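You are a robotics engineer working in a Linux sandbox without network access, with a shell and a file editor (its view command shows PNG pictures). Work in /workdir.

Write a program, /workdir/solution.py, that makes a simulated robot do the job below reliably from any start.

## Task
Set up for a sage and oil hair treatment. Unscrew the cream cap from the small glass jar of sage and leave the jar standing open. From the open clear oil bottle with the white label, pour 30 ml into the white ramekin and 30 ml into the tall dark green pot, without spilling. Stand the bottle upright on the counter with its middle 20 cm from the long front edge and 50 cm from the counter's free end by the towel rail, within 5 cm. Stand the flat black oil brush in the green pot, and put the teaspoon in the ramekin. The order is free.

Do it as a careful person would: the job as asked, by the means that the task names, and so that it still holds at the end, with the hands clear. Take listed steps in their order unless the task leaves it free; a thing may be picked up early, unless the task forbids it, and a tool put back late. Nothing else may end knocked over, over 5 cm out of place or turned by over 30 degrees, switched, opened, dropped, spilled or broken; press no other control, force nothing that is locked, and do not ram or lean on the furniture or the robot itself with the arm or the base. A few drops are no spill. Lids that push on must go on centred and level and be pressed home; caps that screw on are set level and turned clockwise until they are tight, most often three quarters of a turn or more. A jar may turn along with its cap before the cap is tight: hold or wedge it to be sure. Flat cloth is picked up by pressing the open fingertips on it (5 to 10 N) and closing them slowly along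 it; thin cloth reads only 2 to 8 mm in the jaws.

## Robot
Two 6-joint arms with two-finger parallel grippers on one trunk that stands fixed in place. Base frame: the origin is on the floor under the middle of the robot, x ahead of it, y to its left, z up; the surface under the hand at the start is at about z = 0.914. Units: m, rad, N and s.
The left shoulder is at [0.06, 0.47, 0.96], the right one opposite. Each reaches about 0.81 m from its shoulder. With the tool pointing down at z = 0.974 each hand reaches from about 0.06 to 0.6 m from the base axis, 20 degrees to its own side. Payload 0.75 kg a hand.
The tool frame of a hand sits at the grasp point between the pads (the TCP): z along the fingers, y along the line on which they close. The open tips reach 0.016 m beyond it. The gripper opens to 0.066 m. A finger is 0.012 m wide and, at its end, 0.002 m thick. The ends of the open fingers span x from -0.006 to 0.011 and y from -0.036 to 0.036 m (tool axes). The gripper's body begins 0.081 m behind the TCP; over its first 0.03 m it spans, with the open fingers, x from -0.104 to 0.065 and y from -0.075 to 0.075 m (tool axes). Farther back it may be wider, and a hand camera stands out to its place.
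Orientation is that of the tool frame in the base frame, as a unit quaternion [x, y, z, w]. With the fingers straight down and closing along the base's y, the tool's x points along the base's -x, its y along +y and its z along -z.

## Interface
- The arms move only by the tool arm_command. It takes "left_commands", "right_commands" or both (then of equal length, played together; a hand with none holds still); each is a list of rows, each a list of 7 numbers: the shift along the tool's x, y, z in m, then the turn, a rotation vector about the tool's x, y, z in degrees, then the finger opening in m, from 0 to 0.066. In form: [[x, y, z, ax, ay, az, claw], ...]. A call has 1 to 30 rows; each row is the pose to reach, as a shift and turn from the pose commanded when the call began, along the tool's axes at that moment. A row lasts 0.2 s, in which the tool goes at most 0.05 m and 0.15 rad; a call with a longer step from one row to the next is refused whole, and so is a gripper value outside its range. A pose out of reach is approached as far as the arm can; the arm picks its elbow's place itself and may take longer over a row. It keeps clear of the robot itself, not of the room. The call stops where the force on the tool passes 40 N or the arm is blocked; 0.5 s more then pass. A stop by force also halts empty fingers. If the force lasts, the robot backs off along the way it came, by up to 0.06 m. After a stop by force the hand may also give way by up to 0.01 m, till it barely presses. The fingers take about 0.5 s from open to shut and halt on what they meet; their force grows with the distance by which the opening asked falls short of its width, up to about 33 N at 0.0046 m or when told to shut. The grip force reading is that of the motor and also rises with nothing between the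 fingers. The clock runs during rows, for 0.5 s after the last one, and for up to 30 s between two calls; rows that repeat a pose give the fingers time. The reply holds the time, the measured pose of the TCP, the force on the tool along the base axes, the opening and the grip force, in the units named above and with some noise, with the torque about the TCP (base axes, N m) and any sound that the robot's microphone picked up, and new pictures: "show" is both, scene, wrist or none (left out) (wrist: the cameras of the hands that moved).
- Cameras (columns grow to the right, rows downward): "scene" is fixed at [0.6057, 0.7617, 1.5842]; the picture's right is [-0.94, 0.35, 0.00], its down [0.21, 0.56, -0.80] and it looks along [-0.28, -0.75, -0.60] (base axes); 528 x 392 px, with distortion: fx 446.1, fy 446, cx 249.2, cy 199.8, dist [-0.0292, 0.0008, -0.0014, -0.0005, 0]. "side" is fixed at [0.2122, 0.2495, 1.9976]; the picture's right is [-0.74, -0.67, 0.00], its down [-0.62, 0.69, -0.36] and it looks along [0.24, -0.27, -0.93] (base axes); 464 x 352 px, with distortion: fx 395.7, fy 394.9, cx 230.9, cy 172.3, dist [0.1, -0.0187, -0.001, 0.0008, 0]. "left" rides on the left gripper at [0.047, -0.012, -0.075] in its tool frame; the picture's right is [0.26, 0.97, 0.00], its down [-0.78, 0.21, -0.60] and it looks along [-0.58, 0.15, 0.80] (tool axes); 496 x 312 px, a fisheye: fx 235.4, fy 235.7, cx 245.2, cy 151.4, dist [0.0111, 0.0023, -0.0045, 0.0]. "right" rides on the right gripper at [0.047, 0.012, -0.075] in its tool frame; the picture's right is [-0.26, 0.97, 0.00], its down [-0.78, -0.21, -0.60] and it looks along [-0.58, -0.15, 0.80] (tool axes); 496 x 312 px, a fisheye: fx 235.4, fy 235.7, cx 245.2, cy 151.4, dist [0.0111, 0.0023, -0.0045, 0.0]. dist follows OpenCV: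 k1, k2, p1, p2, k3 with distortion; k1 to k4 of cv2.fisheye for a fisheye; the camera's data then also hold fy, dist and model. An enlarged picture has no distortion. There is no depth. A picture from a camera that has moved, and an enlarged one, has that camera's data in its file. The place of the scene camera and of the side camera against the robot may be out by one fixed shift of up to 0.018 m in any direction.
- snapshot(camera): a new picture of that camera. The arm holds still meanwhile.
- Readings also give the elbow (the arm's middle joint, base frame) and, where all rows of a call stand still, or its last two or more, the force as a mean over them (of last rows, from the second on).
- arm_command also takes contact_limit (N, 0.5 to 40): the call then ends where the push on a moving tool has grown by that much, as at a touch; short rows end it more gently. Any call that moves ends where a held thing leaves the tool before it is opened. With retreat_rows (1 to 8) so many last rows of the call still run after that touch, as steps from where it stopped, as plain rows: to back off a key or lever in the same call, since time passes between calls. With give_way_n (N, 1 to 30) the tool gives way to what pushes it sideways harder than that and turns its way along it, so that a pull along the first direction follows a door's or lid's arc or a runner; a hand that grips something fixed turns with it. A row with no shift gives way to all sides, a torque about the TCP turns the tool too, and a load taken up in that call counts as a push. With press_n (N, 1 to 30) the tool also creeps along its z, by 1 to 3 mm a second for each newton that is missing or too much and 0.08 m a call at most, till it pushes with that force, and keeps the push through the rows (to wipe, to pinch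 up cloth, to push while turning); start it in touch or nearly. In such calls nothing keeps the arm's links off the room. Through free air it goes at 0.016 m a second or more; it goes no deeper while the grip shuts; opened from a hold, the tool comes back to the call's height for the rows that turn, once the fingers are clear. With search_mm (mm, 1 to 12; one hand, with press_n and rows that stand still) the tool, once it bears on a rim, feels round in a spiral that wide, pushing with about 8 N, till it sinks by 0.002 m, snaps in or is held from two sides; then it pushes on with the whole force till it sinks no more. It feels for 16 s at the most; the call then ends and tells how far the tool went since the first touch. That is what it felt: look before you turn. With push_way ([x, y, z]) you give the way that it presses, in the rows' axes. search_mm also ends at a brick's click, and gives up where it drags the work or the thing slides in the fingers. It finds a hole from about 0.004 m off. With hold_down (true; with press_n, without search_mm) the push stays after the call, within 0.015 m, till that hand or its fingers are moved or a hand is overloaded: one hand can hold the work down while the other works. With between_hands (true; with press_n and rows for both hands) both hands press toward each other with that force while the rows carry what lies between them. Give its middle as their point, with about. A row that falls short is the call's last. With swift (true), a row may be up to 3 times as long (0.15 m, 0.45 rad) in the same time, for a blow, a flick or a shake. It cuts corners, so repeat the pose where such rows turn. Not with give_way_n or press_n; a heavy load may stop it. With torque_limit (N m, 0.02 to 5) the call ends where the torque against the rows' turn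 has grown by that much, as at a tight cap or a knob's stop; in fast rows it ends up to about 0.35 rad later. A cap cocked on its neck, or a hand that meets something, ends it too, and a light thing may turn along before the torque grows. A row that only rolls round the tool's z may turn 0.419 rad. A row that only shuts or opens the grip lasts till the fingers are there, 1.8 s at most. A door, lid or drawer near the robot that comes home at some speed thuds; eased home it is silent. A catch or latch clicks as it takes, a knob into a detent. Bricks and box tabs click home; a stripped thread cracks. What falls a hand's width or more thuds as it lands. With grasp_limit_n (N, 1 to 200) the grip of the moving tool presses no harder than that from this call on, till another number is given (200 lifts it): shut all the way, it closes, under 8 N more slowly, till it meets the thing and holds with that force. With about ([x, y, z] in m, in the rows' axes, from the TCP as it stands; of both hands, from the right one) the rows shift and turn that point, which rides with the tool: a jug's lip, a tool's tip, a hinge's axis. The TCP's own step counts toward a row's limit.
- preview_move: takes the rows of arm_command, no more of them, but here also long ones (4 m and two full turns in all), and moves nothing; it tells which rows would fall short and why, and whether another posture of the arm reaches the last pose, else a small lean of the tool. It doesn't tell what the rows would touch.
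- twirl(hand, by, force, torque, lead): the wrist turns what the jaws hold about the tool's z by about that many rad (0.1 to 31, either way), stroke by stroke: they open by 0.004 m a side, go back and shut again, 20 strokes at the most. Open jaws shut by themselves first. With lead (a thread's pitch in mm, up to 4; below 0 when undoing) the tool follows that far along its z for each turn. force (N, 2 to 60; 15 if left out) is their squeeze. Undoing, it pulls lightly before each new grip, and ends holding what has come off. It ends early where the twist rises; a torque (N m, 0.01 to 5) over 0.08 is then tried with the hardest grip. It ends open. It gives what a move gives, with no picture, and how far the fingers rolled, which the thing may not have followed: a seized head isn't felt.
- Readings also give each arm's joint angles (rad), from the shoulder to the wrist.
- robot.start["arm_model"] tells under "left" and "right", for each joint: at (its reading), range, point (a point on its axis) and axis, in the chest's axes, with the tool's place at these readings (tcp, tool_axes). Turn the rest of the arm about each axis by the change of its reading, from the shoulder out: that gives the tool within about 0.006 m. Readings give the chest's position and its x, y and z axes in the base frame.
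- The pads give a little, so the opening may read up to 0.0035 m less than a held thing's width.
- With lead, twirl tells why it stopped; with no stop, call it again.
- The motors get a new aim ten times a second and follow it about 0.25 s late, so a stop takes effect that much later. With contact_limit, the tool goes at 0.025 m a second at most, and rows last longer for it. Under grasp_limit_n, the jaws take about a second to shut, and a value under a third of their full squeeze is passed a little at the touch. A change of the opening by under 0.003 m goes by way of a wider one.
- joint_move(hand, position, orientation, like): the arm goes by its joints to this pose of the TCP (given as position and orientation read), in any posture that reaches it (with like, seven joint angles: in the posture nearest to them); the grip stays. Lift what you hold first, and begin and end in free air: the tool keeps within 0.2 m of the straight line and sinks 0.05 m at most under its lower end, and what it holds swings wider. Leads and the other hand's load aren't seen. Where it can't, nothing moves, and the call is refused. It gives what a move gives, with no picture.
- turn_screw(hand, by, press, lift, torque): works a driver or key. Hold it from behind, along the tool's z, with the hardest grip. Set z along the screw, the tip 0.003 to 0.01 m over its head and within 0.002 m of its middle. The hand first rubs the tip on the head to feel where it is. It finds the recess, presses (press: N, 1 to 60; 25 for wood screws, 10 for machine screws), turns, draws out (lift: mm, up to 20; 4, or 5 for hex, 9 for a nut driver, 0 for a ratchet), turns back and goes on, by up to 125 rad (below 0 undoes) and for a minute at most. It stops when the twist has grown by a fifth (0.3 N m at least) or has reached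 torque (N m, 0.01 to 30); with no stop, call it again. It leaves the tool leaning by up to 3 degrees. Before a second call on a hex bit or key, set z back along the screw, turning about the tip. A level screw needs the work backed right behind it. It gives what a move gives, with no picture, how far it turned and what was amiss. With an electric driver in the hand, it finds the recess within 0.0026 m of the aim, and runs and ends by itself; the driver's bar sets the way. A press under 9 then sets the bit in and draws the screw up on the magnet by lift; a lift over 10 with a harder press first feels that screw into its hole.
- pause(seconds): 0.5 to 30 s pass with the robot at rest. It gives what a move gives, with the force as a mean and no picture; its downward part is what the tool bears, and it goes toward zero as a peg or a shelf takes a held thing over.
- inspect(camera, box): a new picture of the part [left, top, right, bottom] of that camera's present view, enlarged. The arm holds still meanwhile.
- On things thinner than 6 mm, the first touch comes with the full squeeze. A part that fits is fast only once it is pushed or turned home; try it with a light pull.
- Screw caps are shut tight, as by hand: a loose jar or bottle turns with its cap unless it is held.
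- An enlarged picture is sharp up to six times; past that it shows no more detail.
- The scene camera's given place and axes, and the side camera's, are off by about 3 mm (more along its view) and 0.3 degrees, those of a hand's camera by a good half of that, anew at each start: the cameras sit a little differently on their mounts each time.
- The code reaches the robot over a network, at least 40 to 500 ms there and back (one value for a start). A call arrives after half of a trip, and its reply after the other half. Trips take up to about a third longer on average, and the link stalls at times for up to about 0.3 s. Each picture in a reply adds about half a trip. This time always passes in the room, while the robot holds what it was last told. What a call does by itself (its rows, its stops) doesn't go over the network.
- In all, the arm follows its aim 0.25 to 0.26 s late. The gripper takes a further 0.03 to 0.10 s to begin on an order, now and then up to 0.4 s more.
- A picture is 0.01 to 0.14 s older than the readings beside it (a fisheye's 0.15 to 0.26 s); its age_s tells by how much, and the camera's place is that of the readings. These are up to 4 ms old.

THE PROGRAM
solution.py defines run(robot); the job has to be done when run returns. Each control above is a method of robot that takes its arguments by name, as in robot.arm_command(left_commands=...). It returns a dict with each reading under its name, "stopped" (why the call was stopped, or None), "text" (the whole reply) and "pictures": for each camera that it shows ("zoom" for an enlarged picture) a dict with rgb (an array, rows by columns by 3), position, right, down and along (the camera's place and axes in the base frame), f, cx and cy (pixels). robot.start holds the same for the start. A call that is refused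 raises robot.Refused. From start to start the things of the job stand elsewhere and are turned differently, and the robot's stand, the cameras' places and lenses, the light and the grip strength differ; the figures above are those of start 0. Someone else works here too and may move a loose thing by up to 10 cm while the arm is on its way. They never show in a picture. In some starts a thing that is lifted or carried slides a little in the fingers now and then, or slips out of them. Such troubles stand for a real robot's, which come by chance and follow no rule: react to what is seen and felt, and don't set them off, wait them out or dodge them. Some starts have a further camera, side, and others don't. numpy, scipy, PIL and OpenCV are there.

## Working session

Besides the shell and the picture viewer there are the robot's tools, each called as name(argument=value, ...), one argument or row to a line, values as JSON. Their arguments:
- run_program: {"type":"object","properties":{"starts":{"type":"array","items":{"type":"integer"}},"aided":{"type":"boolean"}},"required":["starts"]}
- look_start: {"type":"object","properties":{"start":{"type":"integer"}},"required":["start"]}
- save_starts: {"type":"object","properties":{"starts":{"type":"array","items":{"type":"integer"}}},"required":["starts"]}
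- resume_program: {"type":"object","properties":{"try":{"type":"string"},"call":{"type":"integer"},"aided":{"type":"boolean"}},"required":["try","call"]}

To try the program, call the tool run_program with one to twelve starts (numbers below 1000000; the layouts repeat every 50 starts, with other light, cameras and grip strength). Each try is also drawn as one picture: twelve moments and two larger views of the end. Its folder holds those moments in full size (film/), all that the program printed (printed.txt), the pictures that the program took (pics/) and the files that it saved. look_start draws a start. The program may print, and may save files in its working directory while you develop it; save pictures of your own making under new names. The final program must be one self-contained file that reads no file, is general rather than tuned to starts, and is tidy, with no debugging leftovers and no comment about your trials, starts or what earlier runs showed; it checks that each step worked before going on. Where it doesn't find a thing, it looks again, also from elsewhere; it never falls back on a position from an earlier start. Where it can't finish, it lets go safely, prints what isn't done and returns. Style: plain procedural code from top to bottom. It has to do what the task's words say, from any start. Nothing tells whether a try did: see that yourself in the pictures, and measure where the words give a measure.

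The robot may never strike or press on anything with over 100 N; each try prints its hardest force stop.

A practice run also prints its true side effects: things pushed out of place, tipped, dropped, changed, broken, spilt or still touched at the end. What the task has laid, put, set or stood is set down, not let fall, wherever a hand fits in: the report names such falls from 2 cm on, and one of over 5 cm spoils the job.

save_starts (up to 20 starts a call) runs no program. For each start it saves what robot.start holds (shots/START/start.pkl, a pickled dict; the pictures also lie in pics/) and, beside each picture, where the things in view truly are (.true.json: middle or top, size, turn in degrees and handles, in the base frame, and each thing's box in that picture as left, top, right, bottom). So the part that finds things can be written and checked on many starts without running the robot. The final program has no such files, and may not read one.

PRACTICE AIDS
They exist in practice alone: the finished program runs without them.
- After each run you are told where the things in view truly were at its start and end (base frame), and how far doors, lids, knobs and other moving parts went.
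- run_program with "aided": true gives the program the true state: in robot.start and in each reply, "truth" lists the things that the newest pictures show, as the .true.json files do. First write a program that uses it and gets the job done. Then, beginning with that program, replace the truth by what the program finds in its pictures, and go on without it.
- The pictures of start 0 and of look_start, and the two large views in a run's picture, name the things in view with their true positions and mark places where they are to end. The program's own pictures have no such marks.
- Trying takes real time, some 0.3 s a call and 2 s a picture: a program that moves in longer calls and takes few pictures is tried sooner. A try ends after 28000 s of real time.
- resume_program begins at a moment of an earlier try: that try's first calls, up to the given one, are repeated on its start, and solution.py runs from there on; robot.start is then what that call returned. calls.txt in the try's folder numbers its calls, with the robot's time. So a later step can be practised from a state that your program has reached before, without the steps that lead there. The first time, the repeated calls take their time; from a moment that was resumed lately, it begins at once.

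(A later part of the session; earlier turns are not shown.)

```bash
cd /workdir && cat src/d_find.py
```

```text
# ---------------------------------------------------------------- the things and how they look

PALE, GREEN, DARK, SOLID = range(4)
LABEL_FOOT, BAND_FOOT, LABEL_TOP, BOTTLE_TOP = 0.019, 0.0798, 0.0847, 0.14
JAR_TOP, CAP_HEIGHT = 0.099, 0.016

# Round things, as cylinders: radius, foot, top, colour of the foot, of the wall and of the top (None: no clear edge).
ROUND = {
    "ramekin": [(0.045, 0.038, 0.046, None, PALE, PALE), (0.0425, 0.002, 0.036, SOLID, SOLID, None)],
    "pot": [(0.033, 0.0, 0.1, DARK, DARK, GREEN)],
    "jar": [(0.023, JAR_TOP - CAP_HEIGHT, JAR_TOP, None, SOLID, PALE), (0.0187, 0.004, 0.07, None, SOLID, None)],
    "open jar": [(0.0187, 0.004, 0.071, None, SOLID, SOLID)],
    "cap": [(0.023, 0.0, CAP_HEIGHT, None, SOLID, PALE)],
    "bottle": [(0.0235, LABEL_FOOT, 0.082, None, SOLID, SOLID)],
}
HEIGHT = {"ramekin": 0.046, "pot": 0.1, "jar": JAR_TOP, "open jar": 0.094, "cap": CAP_HEIGHT, "bottle": BOTTLE_TOP}

CLEAR = {"ramekin": 0.55, "pot": 0.4, "jar": 0.5, "open jar": 0.5, "cap": 0.5, "bottle": 0.5, "brush": 0.5, "spoon": 0.45}
WIDTH = {"bottle": 0.046, "jar": 0.044, "open jar": 0.038, "cap": 0.044, "brush": 0.009, "spoon": 0.005}

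# Flat things, as stations along their length: x, half width, height, colour up to the next station.
FLAT = {
    "brush": np.array([(-0.1, 0, 0.005, DARK), (-0.1, 0.0055, 0.005, DARK), (0.045, 0.0055, 0.005, DARK),
                       (0.045, 0.0178, 0.005, DARK), (0.075, 0.0178, 0.005, SOLID), (0.1, 0.0175, 0.005, SOLID),
                       (0.1, 0, 0.005, SOLID)]),
    "spoon": np.array([(x, width, z, SOLID) for x, width, z in (
        (-0.07, 0, 0.002), (-0.066, 0.0047, 0.002), (-0.045, 0.0043, 0.005), (0.015, 0.002, 0.013),
        (0.023, 0.004, 0.011), (0.031, 0.0115, 0.01), (0.044, 0.0145, 0.009), (0.057, 0.012, 0.009),
        (0.066, 0.007, 0.009), (0.07, 0, 0.009))]),
}


def body_balls(name):
    """Balls (x, y, z, radius in the thing's frame) that cover it."""
    if name in FLAT:
        x, width, z, _ = FLAT[name].T
        along = np.linspace(x[0] + 0.008, x[-1] - 0.008, 12)
        return np.c_[along, 0 * along, np.interp(along, x, z), np.interp(along, x, width) + 0.003]
    radius, height = ROUND[name][0][0], HEIGHT[name]
    ball = min(radius, 0.7 * height)
    balls = [(0, 0, z, ball) for z in np.linspace(0.6 * ball, height - 0.6 * ball, int(1.5 * height / ball))]
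    if name == "bottle":
        return np.array(balls[:-2] + [(0, 0, 0.1, radius), (0, 0, height - 0.008, 0.013)])
    rim = [(*spin(2, a)[:2, 0] * (radius - 0.008), z, 0.01) for a in np.arange(12) * np.pi / 6 for z in (0.008, height - 0.008)]
    return np.array(balls + rim * (ball < radius))


def placed_balls(name, pose):
    balls = body_balls(name)
    return np.c_[apply(pose, balls[:, :3]), balls[:, 3]]


def posts(name):
    """Upright cylinders (x, y, radius, height over the counter) that cover the thing where it is."""
    pose = S.place[name]
    if name in ROUND:
        return [(*pose[:2, 3], ROUND[name][0][0], HEIGHT[name])]
    return [(x, y, radius, z - COUNTER + min(radius, 0.006)) for x, y, z, radius in placed_balls(name, pose)]


def outline(name, eye):
    """Points on the thing's outline as seen from the eye, their outward normals and the colour inside them."""
    lines = []
    if name in FLAT:
        for side in (1, -1):
            corners = FLAT[name][:, :3] * [1, side, 1]
            for a, b, colour in zip(corners, corners[1:], FLAT[name][:, 3]):
                lines.append((np.linspace(a, b, int(norm(b - a) / 0.005) + 2), np.cross(UP * side, b - a), colour))
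    for radius, foot, top, foot_colour, wall_colour, top_colour in ROUND.get(name, ()):
        facing = np.arctan2(eye[1], eye[0])
        half = np.arccos(min(radius / (norm(eye[:2]) + 1e-9), 1))
        for z, colour, way in ((foot, foot_colour, -1), (top, top_colour, 1)):
            first, last = (half, 2 * np.pi - half) if way * (eye[2] - z) > 0 else (-half, half)
            if colour is not None and last > first:
                radial = spin(2, facing + np.linspace(first, last, int((last - first) * radius / 0.004) + 2))[:, :3, 0]
                lines.append((radius * radial + z * UP, radial[1:] + way * UP, colour))
        slant = norm(eye[:2]) / norm(eye - top * UP)
        for radial in spin(2, facing + np.array([-half, half]))[:, :3, 0] if half else ():
            heights = np.linspace(foot, top, int((top - foot) * slant / 0.004) + 2)
            lines.append((radius * radial + np.outer(heights, UP), radial, wall_colour))
    return edge_points(lines, eye)


def edge_points(lines, eye):
    points, normals, colours = [], [], []
    for line, outward, colour in lines:
        points.append((line[1:] + line[:-1]) / 2)
        normal = np.cross(np.diff(line, axis=0), points[-1] - eye)
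        normals.append(normal * np.sign((normal * outward).sum(1))[:, None] / norm(normal, axis=1)[:, None])
        colours += [int(colour)] * len(normal)
    return np.vstack(points), np.vstack(normals), np.array(colours)


def ramp(values, low, high):
    return np.clip((values - low) / (high - low), 0, 1)


def colour_layers(picture):
    """How pale, green, dark and unlike wood each pixel is, and its colour with the wood's grain and glare taken out."""
    rgb = blur(picture["rgb"].astype(np.float32), 0.6) + 1
    red, green, blue = np.moveaxis(rgb, -1, 0)
    sure = (red > 90) & (blue < 0.3 * red) & (green < 0.8 * red)
    picture["even"] = rgb = rgb / (np.median(red[sure]) if sure.mean() > 0.03 else 180)
    red, green, blue = np.moveaxis(rgb, -1, 0)
    span = int(min(0.055 * picture["f"] / max(picture["pose"][2, 3] - COUNTER, 0.1), 150))
    glare = cv2.morphologyEx(blur(blue, span / 12), cv2.MORPH_OPEN, np.ones((span, span)))
    glare = np.clip(1.2 * glare - 0.12, 0, 0.45) * ramp(red, 0.85, 1.0)
    wood = ramp((blue - glare) / red, 0.27, 0.13) * ramp(green / red, 0.92, 0.82)
    solid, bright = 1 - wood * ramp(red, 0.15, 0.3), np.maximum(red, green)
    plain = solid[..., None] * rgb + (1 - solid[..., None]) * np.float32([0.9, 0.5, 0.0])
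    return np.dstack([solid * ramp(bright, 0.55, 0.8) * ramp(green / red, 0.78, 0.88), ramp(red / green, 0.95, 0.75),
                      solid * ramp(bright - glare, 0.9, 0.7), solid]), plain


def paint_balls(mask, picture, balls):
    ray = balls[:, :3] - picture["pose"][:3, 3]
    depth = norm(ray, axis=1) if picture.get("model") == "fisheye" else ray @ picture["pose"][:3, 2]
    ahead = (ray @ picture["pose"][:3, 2] > 0.2 * norm(ray, axis=1)) & (depth > balls[:, 3])
    for pixel, size in zip(project(picture, balls[ahead, :3]), (balls[:, 3] / depth)[ahead]):
        cv2.circle(mask, tuple(int(v) for v in pixel), int(picture["f"] * np.tan(np.arcsin(size))) + 1, 0, -1)


def prepare(picture):
    """Adds the picture's colour layers, and a mask of what the robot and its load do not hide."""
    picture["colours"], picture["plain"] = colour_layers(picture)
    mask = np.ones(picture["rgb"].shape[:2], np.float32)
    for hand in HANDS:
        gap, tool = S.reply[hand + "_finger_gap"], tool_pose(hand)
        if picture["camera"] != hand:
            centres, radii = arm_balls(hand, joints(hand), gap)
            upper = np.linspace(SHOULDER[hand], true_links(hand, joints(hand))[0][:3, 3], 8)
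            paint_balls(mask, picture, np.r_[np.c_[centres, radii + 0.004], np.c_[upper, np.full(8, 0.05)]])
            continue
        for side in (-1, 1):
            corners = [(x, side * (gap / 2 + y), z) for xs, ys, z in FINGER for x in xs for y in ys]
            pixels = project(dict(picture, pose=picture["mount"]), np.linspace(corners, corners[::-1], 5).reshape(-1, 3))
            cv2.fillConvexPoly(mask, cv2.convexHull(pixels.astype(np.int32)), 0)
        mask[shrink(picture["rgb"].max(-1) < 8, 3)] = 0
    picture["free"] = mask
    picture["held"] = {name: tool_pose(hand) @ pose for hand, (name, pose) in S.held.items()}
    return picture


FINGER = [((-0.008, 0.008), (-0.001, 0.004), 0.018), ((-0.033, 0.02), (-0.001, 0.03), -0.045),
          ((-0.04, 0.0), (0.0, 0.045), -0.05)]


def open_view(picture, name, where=None):
    """The mask of what neither the robot nor the other things hide; those behind `where` do not count."""
    mask, eye = picture["free"].copy(), picture["pose"][:3, 3]
    for other, pose in {**S.place, **picture["held"]}.items():
        if other != name:
            balls = placed_balls(other, pose)
            if where is not None:
                balls = balls[norm(balls[:, :3] - eye, axis=1) < norm(where - eye)]
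            paint_balls(mask, picture, balls)
    return mask


def candidates(name, pictures, near=None):
    """The likeliest poses of the thing on the counter, by its colours and its shape."""
    cell = 3 * MAP_STEP
    grid = map_grid(3)
    masks = [open_view(picture, name) for picture in pictures]

    def layer(colour, height):
        total, weight = 0, 1e-3
        for picture, mask in zip(pictures, masks):
            points = grid + height * UP
            size = pixel_size(picture, points)
            smooth = blur(picture["colours"][..., colour], max(0.3, 0.3 * cell / np.percentile(size, 10)))
            image, seen = sample(picture, np.dstack([smooth, mask]), points)
            trust = seen * image[..., 1] / (1 + (size / 0.004) ** 2)
            total, weight = total + trust * image[..., 0], weight + trust
        return (total / weight).astype(np.float32)

    def contrast(image, inside, around):
        return cv2.filter2D(image, -1, (inside / inside.sum() - around / around.sum()).astype(np.float32))

    x, y = np.meshgrid(*[np.arange(-38, 39) * cell] * 2, indexing="ij")
    scores, yaws = [], [0.0]
    if name in FLAT:
        yaws = np.arange(72) * np.pi / 36
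        image, stations = layer(SOLID, 0.006), FLAT[name]
        for yaw in yaws:
            along, across = x * np.cos(yaw) + y * np.sin(yaw), np.abs(y * np.cos(yaw) - x * np.sin(yaw))
            beyond = np.maximum(across - np.interp(along, *stations[1:-1, :2].T), np.abs(along) - stations[-1, 0])
            scores.append(contrast(image, ramp(beyond, cell / 2, -cell / 2), (beyond > cell) & (beyond < 0.012)))
    else:
        radius, foot, top, _, wall_colour, top_colour = ROUND[name][0]
        beyond = np.hypot(x, y) - radius
        inside, around = (beyond < 0) & (beyond > -0.022), (beyond > cell) & (beyond < 0.014)
        scores.append(0.7 * contrast(layer(top_colour, top), inside, around)
                      + 0.3 * contrast(layer(SOLID, HEIGHT[name] / 3), inside, around))
    scores = np.array(scores)
    allowed = ((grid[..., 0] > S.edge) & (grid[..., 0] < S.edge + (0.29 if near is None else 0.36)) & (grid[..., 1] < S.end)
               & (grid[..., 1] > S.end - 1.0))
    if near is not None:
        allowed &= norm(grid[..., :2] - near[:2, 3], axis=-1) < 0.14
    best, found = np.where(allowed, scores.max(0), -1), []
    while len(found) < 3 and best.max() > 0.15:
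        i, j = np.unravel_index(best.argmax(), best.shape)
        found.append((shift(grid[i, j]) @ spin(2, yaws[scores[:, i, j].argmax()]), best[i, j]))
        best[(norm(grid - grid[i, j], axis=-1) < 0.025) | (best < 0.6 * found[0][1])] = -1
    return found


def fit(name, views, spread, frame=np.eye(4), edges=outline, stay=0.0):
    """Shifts and turns the thing, by about `spread` along the frame's axes, until its outline lies on edges.

    Each view is a picture and the thing's expected pose in it. Gives the change of the pose in the thing's own
    frame, the share of the outline that shows as an edge and the share of it that is in view. The pose only
    changes if that puts a share of more than `stay` on edges.
    """
    prepared = []
    for picture, pose in views:
        eye = apply(inv(pose), [picture["pose"][:3, 3]])[0]
        points, normals, colours = edges(name, eye)
        mask = open_view(picture, name, pose[:3, 3])
        pixel = norm(points - eye, axis=1) / picture["f"]
        local = dict(picture, pose=inv(pose) @ picture["pose"])
        free, seen = sample(local, mask, points[None])
        keep = (seen & (free > 0.9))[0]
        if keep.sum() > 5:
            prepared.append((local, points[keep], normals[keep], colours[keep], pixel[keep], keep.mean()))
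    if not prepared:
        return np.eye(4), 0.0, 0.0
    weights = np.array([share / (np.median(pixel) + 0.0007) for *_, pixel, share in prepared])

    def support(changes, reach):
        shares = []
        for local, points, normals, colours, pixel, _ in prepared:
            step = normals * np.maximum(1.3 * pixel, reach)[:, None]
            inner, outer = [project(local, apply(changes, points + way * step)).astype(np.float32) for way in (-1, 1)]
            jump = cv2.remap(local["plain"], inner, None, 1) - cv2.remap(local["plain"], outer, None, 1)
            right = np.take_along_axis(cv2.remap(local["colours"], inner, None, 1), colours[None, :, None], -1)[..., 0]
            shares.append((np.tanh(norm(jump, axis=-1) / 0.3) * (0.2 + 0.8 * right)).mean(1))
        return weights @ shares / weights.sum()

    random = np.random.default_rng(0)
    mean, scatter = np.zeros(6), np.eye(6)
    for count, reach in ((1500, 0.003), (500, 0.002), (300, 0.0014), (300, 0.001), (300, 0.0007), (300, 0.0005), (300, 0.0004)):
        trials = random.multivariate_normal(mean, scatter, count)
        x = trials * spread
        changes = frame @ shift(x[:, :3]) @ spin(2, x[:, 5]) @ spin(1, x[:, 4]) @ spin(0, x[:, 3]) @ inv(frame)
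        scores = support(changes, reach)
        best = np.argsort(0.004 * (trials ** 2 * (spread > 0)).sum(1) - scores)[:20]
        mean, scatter = trials[best].mean(0), 1.5 * np.cov(trials[best].T) + 0.05 * scatter
    unchanged, in_view = support(np.eye(4)[None], reach)[0], max(share for *_, share in prepared)
    if unchanged + stay > scores[best[0]]:
        return np.eye(4), unchanged, in_view
    return changes[best[0]], scores[best[0]], in_view


def refit(name, pictures, pose):
    """The pose of a thing on the counter that is close to this one, how well it fits and how much of it shows."""
    spread = np.array([0.004, 0.004, 0, 0, 0, rad(3) * (name in FLAT)])
    change, quality, share = fit(name, [(picture, pose) for picture in pictures], spread)
    return pose @ change, quality, share


def find(name, pictures, near=None, least=0.0):
    """The thing's pose on the counter, or None if the pictures do not show it clearly and better than `least`."""
    best, found = 0, None
    for pose, score in candidates(name, pictures, near):
        pose, quality, share = refit(name, pictures, pose)
        if quality > max(CLEAR[name], least) and share > 0.3 and quality + score / 2 > best:
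            best, found = quality + score / 2, pose
    return found


def find_counter(pictures):
    """Where the wood ends toward the robot and toward the left."""
    grid = map_grid(2)
    wood = np.full(grid.shape[:2], np.nan)
    for picture in pictures:
        image, seen = sample(picture, np.dstack([picture["colours"][..., SOLID], picture["free"]]), grid)
        seen &= (image[..., 1] > 0.9) & (pixel_size(picture, grid) < 0.008)
        wood = np.fmin(wood, np.where(seen, 1 - 2 * image[..., 0], np.nan))
    wood = np.where(wood > 0, wood, np.nan_to_num(wood) / 3) * (grid[..., 1] > -0.4)
    counter = np.cumsum(np.cumsum(wood[::-1], 0)[::-1], 1)
    i, j = np.unravel_index(counter.argmax(), counter.shape)
    S.edge, S.end = grid[i, j, :2]


def sharpen_counter(pictures):
    """Sets the counter's front edge and free end to the first step toward the wood's red, coming from outside."""
    inward, along = np.meshgrid(np.arange(-65, 31) * 0.001, np.arange(0.02, 0.8, 0.004))
    moves = []
    for side, (x, y) in enumerate(((inward, along), (0.4 * along, inward))):
        points = np.stack([S.edge + x, S.end - y, np.full(x.shape, COUNTER)], -1)
        steps = [np.zeros((1, x.shape[1] - 6))]
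        for picture in pictures:
            if (picture["pose"][0, 3] > S.edge, picture["pose"][1, 3] < S.end)[side]:
                image, seen = sample(picture, np.dstack([picture["even"] + 0.05, picture["free"]]), points)
                seen &= (image[..., 3] > 0.9) & (pixel_size(picture, points) < 0.0055)
                red = np.log(np.where(seen, image[..., 0], np.nan) / (image[..., 1] + 1e-6))
                steps.append(red[:, 6:] - red[:, :-6])
        step = np.nanpercentile(np.concatenate(steps), 40, axis=0)
        first = (step > 0.25 * step.max()).argmax()
        moves.append(inward[0, 3 + first + step[first:first + 8].argmax()] * (step.max() > 0.05))
    S.edge, S.end = S.edge + moves[0], S.end - moves[1]
```

```bash
cd /workdir && cat src/e_oil.py src/f_look.py
```

```text
# ---------------------------------------------------------------- the bottle seen from close by

WINDOW_MIDDLE, WINDOW_HALF = rad(90), rad(65)
BOTTLE_RADIUS, OIL_RADIUS = 0.0242, 0.0228
BOTTLE_FLOOR, LIP_RADIUS = 0.005, 0.009
BOTTLE_INSIDE = np.array([(0.098, OIL_RADIUS), (0.106, 0.0213), (0.114, 0.0173), (0.122, 0.0093), (BOTTLE_TOP, LIP_RADIUS)])
ML_PER_METRE = 1e6 * np.pi * OIL_RADIUS ** 2


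def on_wall(angles, heights, radius=BOTTLE_RADIUS):
    return np.stack(np.broadcast_arrays(radius * np.cos(angles), radius * np.sin(angles), heights), -1)


def label_edges(name, eye):
    """The edges of the label and its brown band (SOLID) and the bottle's less distinct sides (PALE), from the eye."""
    def covered(angle):
        return abs(wrap(angle - WINDOW_MIDDLE)) > WINDOW_HALF + 0.05

    facing, half = np.arctan2(eye[1], eye[0]), np.arccos(BOTTLE_RADIUS / norm(eye[:2]))
    heights = np.linspace(LABEL_FOOT, LABEL_TOP, 31)
    lines = [(on_wall(angle, heights), spin(2, angle)[:3, 1], SOLID)
             for angle in WINDOW_MIDDLE + np.array([-1, 1]) * WINDOW_HALF if abs(wrap(angle - facing)) < half - 0.1]
    for angle in (facing - half, facing + half):
        lines += [(on_wall(angle, part), spin(2, angle)[:3, 0], SOLID if clear and covered(angle) else PALE)
                  for part, clear in ((heights[:5], True), (heights[4:-7], False), (heights[-8:], True))]
    for angle in facing + np.arange(0.1 - half, half - 0.15, 0.05):
        if covered(angle + 0.025):
            lines += [(on_wall(angle + np.array([0, 0.05]), z), UP, SOLID) for z in (LABEL_FOOT, BAND_FOOT, LABEL_TOP)]
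    return edge_points(lines, eye)


def toward_camera(picture, pose):
    """The eye in the bottle's frame, and a frame in the bottle's middle whose x points to it."""
    eye = apply(inv(pose), [picture["pose"][:3, 3]])[0]
    return eye, shift(0, 0, 0.05) @ spin(2, np.arctan2(eye[1], eye[0]))


def fit_bottle(picture, pose, spread):
    """The bottle's pose in a picture from its side, and how well its edges fit.

    The spread is for shifts toward the camera, across and up, then for turns about these three ways.
    """
    bare = dict(picture, plain=2 * picture["even"], colours=np.ones_like(picture["colours"]),
                free=np.ones_like(picture["free"]))
    for scale in (1, 0.4):
        frame = toward_camera(picture, pose)[1]
        change, quality, _ = fit("bottle", [(bare, pose)], scale * np.array(spread), frame, label_edges)
        pose = pose @ change
    return pose, quality


def fit_label(picture, pose, expected):
    """Sets the label's edges exactly on the picture's. Gives the pose, the share that fits and how far they were off."""
    spread = np.array([0.003, 0.001, 0.006, rad(0.3), rad(1.5), rad(4)])
    frame, image, first_miss = toward_camera(picture, pose)[1], np.log(picture["even"] + 0.05), None
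    for reach in (0.002, 0.0014, 0.001, 0.0008, 0.0008):
        points, normals, kinds = label_edges("bottle", toward_camera(picture, pose)[0])
        points, normals = points[kinds == SOLID], normals[kinds == SOLID]
        offsets = np.linspace(-1, 1, 33) * (reach + 0.0003)
        across, seen = sample(picture, image, apply(pose, points[:, None] + offsets[:, None] * normals[:, None]))
        slope = norm(np.gradient(across, offsets, axis=1), axis=-1) * np.exp(-(offsets / reach) ** 2) + 1e-3
        found, trust = slope ** 4 @ offsets / (slope ** 4).sum(1), np.tanh(slope.max(1) / 200) * seen.all(1)
        normals = normals @ frame[:3, :3]
        jacobian = np.c_[normals, np.cross(apply(inv(frame), points), normals)]
        drift, step = untwist(inv(expected @ frame) @ pose @ frame), np.zeros(6)
        for _ in range(4):
            weighted = jacobian.T * trust / (1 + (5 * (found - jacobian @ step) / reach) ** 2) / 0.0005 ** 2
            step = np.linalg.solve(weighted @ jacobian + np.diag(spread ** -2), weighted @ found - drift / spread ** 2)
        pose = pose @ frame @ twist(step) @ inv(frame)
        first_miss = first_miss or np.percentile(np.abs(jacobian @ step), 80)
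    return pose, (trust * (np.abs(found - jacobian @ step) < 0.0003)).mean(), first_miss


def turn_to_label(picture, pose):
    """The bottle's pose, turned about its axis so that the label's brown band lies where the picture shows it."""
    eye = toward_camera(picture, pose)[0]
    angles = np.arctan2(eye[1], eye[0]) + rad(np.arange(-66, 67, 2.0))
    heights = (BAND_FOOT + LABEL_TOP) / 2 + np.arange(-9, 10)[:, None] * 0.001
    green = np.log(sample(picture, picture["even"][..., 1] + 0.03, apply(pose, on_wall(angles, heights)))[0])
    band = ramp(np.minimum(green[:-12], green[12:]) - green[6:-6], 0.1, 0.6) - 0.5
    turns = rad(np.arange(0, 360, 2.0))
    covered = np.abs(wrap(angles - turns[:, None] - WINDOW_MIDDLE)) > WINDOW_HALF
    score = (band @ covered.T).max(0)
    best = np.exp(1j * turns[score > score.max() - 0.3]).mean()
    return pose @ spin(2, np.angle(best))


def window_angle(grip):
    """How far the gap in the label is from facing the hand's camera, for poses of the bottle in the tool frame."""
    return np.abs(wrap(np.arctan2(-grip[..., 2, 1], -grip[..., 2, 0]) - WINDOW_MIDDLE))


def oil_level(picture, pose, low, high):
    """How high, from low to high, the oil stands in the nearly upright bottle. None if it does not show."""
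    eye = toward_camera(picture, pose)[0]
    angles = np.arctan2(eye[1], eye[0]) + rad(np.arange(-55, 56, 1.0))
    angles = angles[np.abs(wrap(angles - WINDOW_MIDDLE)) < WINDOW_HALF - rad(5)]
    if len(angles) < 8:
        return None
    levels = np.arange(low - 0.002, high + 0.002, 0.0002)
    points = apply(pose, on_wall(angles, 0.0, OIL_RADIUS))
    rise = (pose[2, 3] + levels[:, None] * pose[2, 2] - points[:, 2]) / pose[2, 2]
    wall = sample(picture, np.log(picture["even"] + 0.05), points + rise[..., None] * pose[:3, 2])[0]
    amber = cv2.blur(wall[..., 0] - wall[..., 1], (3, 7))
    step = np.median(amber[:-10] - amber[10:], axis=1)
    return levels[5 + step.argmax()] if step.max() > 0.03 else None


def oil_in_bottle(hand, picture, least, most):
    """The millilitres, from least to most, in the held bottle. None if the level does not show."""
    low, high = BOTTLE_FLOOR + np.array([least, most]) / ML_PER_METRE
    level = oil_level(picture, tool_pose(hand) @ S.held[hand][1], low, high)
    return level and (level - BOTTLE_FLOOR) * ML_PER_METRE


def outflow(tilt, seconds):
    """The millilitres that run out in this time. The flow goes with the square of what stands above the lip."""
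    z = np.arange(BOTTLE_FLOOR, BOTTLE_TOP, 0.0005)
    radius, tilt = np.interp(z, *BOTTLE_INSIDE.T), np.asarray(tilt)[..., None]
    fill = np.clip((((BOTTLE_TOP - z) * np.cos(tilt) + 0.0017) / np.sin(tilt) - LIP_RADIUS) / radius, -1, 1)
    kept = 1e6 * 0.0005 * (radius ** 2 * (np.arcsin(fill) + fill * np.sqrt(1 - fill ** 2) + np.pi / 2)).sum(-1)
    excess = np.maximum(S.oil - kept, 0)
    return excess - excess / (1 + 0.0174 * (seconds + 1.25) * excess)


def tilt_for(amount):
    """The tilt, as the arm reads it, at which this many millilitres run out in the usual time."""
    tilts = rad(np.arange(60, 115, 0.1))
    return np.interp(amount, outflow(tilts, 2.0), tilts) - S.tilt_error


# ---------------------------------------------------------------- keeping track of the things

THINGS = ("pot", "ramekin", "jar", "bottle", "brush", "spoon")
OUTWARD = {"left": 1, "right": -1}

# Where a hand's camera overlooks the counter: x, y (outward), z, heading from straight out of the shoulder, pitch, roll.
LOOKOUTS = ((0.33, 0.22, 1.12, 0, 90, 0), (0.43, 0.22, 1.12, 0, 78, 90), (0.42, 0.12, 1.12, 0, 65, 0),
            (0.48, 0.08, 1.16, -30, 30, -90), (0.45, 0.16, 1.16, 30, 30, 90), (0.4, 0.16, 1.16, 0, 45, 150))


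def heading(hand, point):
    return np.arctan2(point[..., 1] - SHOULDER[hand][1], point[..., 0] - SHOULDER[hand][0])


def overlook(hand):
    """Pictures of the counter from the hand's camera."""
    pictures, side = [], OUTWARD[hand]
    for x, y, z, yaw, pitch, roll in LOOKOUTS:
        point = np.array([x, side * y, z])
        options = postures(hand, shift(point) @ aim(heading(hand, point) + side * rad(yaw), rad(pitch), -side * rad(roll)))
        if np.isfinite(strain(options).min()):
            travel(hand, options[strain(options).argmin()], tolerance=0.05)
            pictures.append(hand_picture(hand))
    park(hand)
    return pictures


def park(hand):
    if np.abs(joints(hand) - READY).max() > rad(8):
        travel(hand, READY, OPEN, tolerance=0.05)


def survey():
    """Maps the counter, calibrates both arms on the map and finds the things."""
    S.fixed = {camera: prepare(dict(picture, camera=camera, pose=camera_pose(picture)))
               for camera, picture in S.robot.start["pictures"].items() if camera not in HANDS}
    main = "side" if "side" in S.fixed else "scene"
    find_counter(list(S.fixed.values()))
    tiles = [fixed_picture(main, [(x + dx, y + dy, COUNTER) for dx in (-0.13, 0.13) for dy in (-0.17, 0.17)])
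             for x in (0.37, 0.62) for y in (-0.42, -0.1, 0.22)]
    tiles = [tile for tile in tiles if tile] + [S.fixed[main]]
    build_map(tiles)
    for camera, picture in S.fixed.items():
        pose = picture["pose"]
        if camera != main and register(picture)[0] < 0.6:
            picture["pose"] = pose
    views = [picture for hand in HANDS for picture in overlook(hand)]
    if min(len(S.sightings[hand]) for hand in HANDS) < 3:
        raise GiveUp("the hand cameras cannot find their place on the counter")
    place_map(tiles[:-1] + list(S.fixed.values()) + views)
    find_counter(list(S.fixed.values()) + views)
    sharpen_counter(list(S.fixed.values()) + views)
    pictures = [fixed_picture(camera) for camera in S.fixed] + [view for view in views if view["pose"][2, 2] < -0.6]
    for name in THINGS:
        pose = find(name, pictures)
        if pose is not None:
            S.place[name] = pose
    build_map(tiles)


def track(name, pictures):
    """Finds the thing at or near its last place. Tells whether it is found or merely hidden."""
    known = S.place[name]
    pose, quality, share = refit(name, pictures, known)
    hidden = share < 0.15
    if hidden or quality < CLEAR[name] + 0.15:
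        elsewhere = find(name, pictures, known, 0.1 + (CLEAR[name] if hidden else quality))
        if elsewhere is None and (hidden or quality < CLEAR[name]):
            return hidden or quality > CLEAR[name] - 0.1
        pose = pose if elsewhere is None else elsewhere
    if name in ROUND:
        pose[:3, :3] = known[:3, :3]
    S.label_known &= name != "bottle" or norm(pose[:3, 3] - known[:3, 3]) < 0.015
    S.place[name] = pose
    return True


def check_place(name, pictures=()):
    """Measures the thing's place anew, in close-ups and in these pictures."""
    if not track(name, close_ups(S.place[name]) + list(pictures)):
        S.lost[name] = S.place.pop(name)
        raise GiveUp(f"the {name} is no longer where it was")


def look_over():
    """Checks with the fixed cameras that the things which they can see have not been moved."""
    pictures = [fixed_picture(camera) for camera in S.fixed]
    for name in sorted(set(S.place) - S.stowed):
        known = S.place[name]
        pose, quality, share = refit(name, pictures, known)
        if share > 0.5 and (quality < CLEAR[name] + 0.1 or norm(pose[:3, 3] - known[:3, 3]) > 0.01):
            track(name, close_ups(S.place[name]))
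            if norm(S.place[name][:3, 3] - known[:3, 3]) < 0.012:
                S.place[name] = known


def close_ups(pose):
    """Enlarged pictures of the fixed cameras round this place."""
    corners = apply(shift(pose[:3, 3]), np.array(combos([-0.12, 0.12], [-0.12, 0.12], [0, 0.1])).T)
    return [picture for picture in (fixed_picture(camera, corners) for camera in S.fixed) if picture]


def look_down_on(pose):
    """A picture of this place from a free hand, in a list that is empty if no hand gets there."""
    turn, pitch, height = combos(rad([0, -30, 30]), rad([90, 75, 60, 45]), [0.19, 0.24])
    options = []
    for hand in set(HANDS) - set(S.held):
        poses = shift(*pose[:2, 3], COUNTER) @ aim(heading(hand, pose[:3, 3]) + turn, pitch) @ shift(0, 0, -height / np.sin(pitch))
        cost, q = rate(hand, poses[:, None], OPEN)
        cost += height / np.sin(pitch) / 0.05
        options.append((cost.min(), hand, q[cost.argmin(), 0]))
    cost, hand, q = min(options, default=(np.inf, None, None))
    if np.isinf(cost):
        return []
    travel(hand, q, OPEN, tolerance=0.05)
    picture = hand_picture(hand)
    park(hand)
    return [picture]


def search(name):
    """Looks for a thing whose place is not known, spot by spot, from the fixed cameras and from the hands."""
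    near = S.lost.get(name)
    spots = [shift(S.edge + 0.14, S.end - y, COUNTER) for y in (0.55, 0.35, 0.15, 0.75)]
    if near is not None:
        spots = [shift(*near[:2, 3], COUNTER)] + sorted(spots, key=lambda spot: norm(spot[:2, 3] - near[:2, 3]))
    pictures = [fixed_picture(camera) for camera in S.fixed]
    for spot in spots:
        for look in (close_ups, look_down_on):
            pictures += look(spot)
            pose = find(name, pictures, near if spot is spots[0] else None)
            if pose is not None:
                S.place[name] = pose
                S.label_known &= name != "bottle"
                return
    raise GiveUp(f"the {name} cannot be found")


def look_at(name, hand):
    """Measures the place of the thing in front of the hand anew."""
    picture = hand_picture(hand)
    if name == "bottle":
        if not see_bottle(picture):
            check_place(name)
            see_bottle(picture)
        return
    pose, quality, share = refit(name, [picture], S.place[name])
    if quality > CLEAR[name] + 0.15 and share > 0.3:
        S.place[name] = pose
    else:
        check_place(name, [picture])


def see_bottle(picture):
    """Measures the standing bottle and its label in a picture from its side. Tells whether it is there."""
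    pose = S.place["bottle"] if S.label_known else turn_to_label(picture, S.place["bottle"])
    pose, quality = fit_bottle(picture, pose, [0.003, 0.005, 0.002, 0, 0, rad(8)])
    if quality > 0.7:
        pose[2, 3] = COUNTER
        S.place["bottle"], S.label_known = pose, True
    return quality > 0.7


def look_in_hand(hand):
    """Measures how the held thing sits in the fingers."""
    check_grip(hand)
    picture = hand_picture(hand)
    name, grip = S.held[hand]
    tool = tool_pose(hand)
    expected = tool @ grip
    if name == "bottle":
        pose, quality, miss = fit_label(picture, expected, expected)
        if quality > 0.8 and miss < 0.0003:
            return picture
        rough = fit_bottle(picture, expected, [0.003, 0.001, 0.007, rad(0.3), rad(2.5), rad(4)])[0]
        pose, quality = max((pose, quality + 0.02), fit_label(picture, rough, expected)[:2], key=lambda pair: pair[1])
    elif name in FLAT:
        spread = np.array([0.004, 0.0015, 0.001, 0, rad(4), rad(0.7)])
        change, quality, _ = fit(name, [(picture, expected)], spread, inv(grip) @ shift(0, 0, 0.012), stay=0.1)
        pose = expected @ change
    else:
        return picture
    if quality > 0.65:
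        S.held[hand] = (name, inv(tool) @ pose)
    return picture
```

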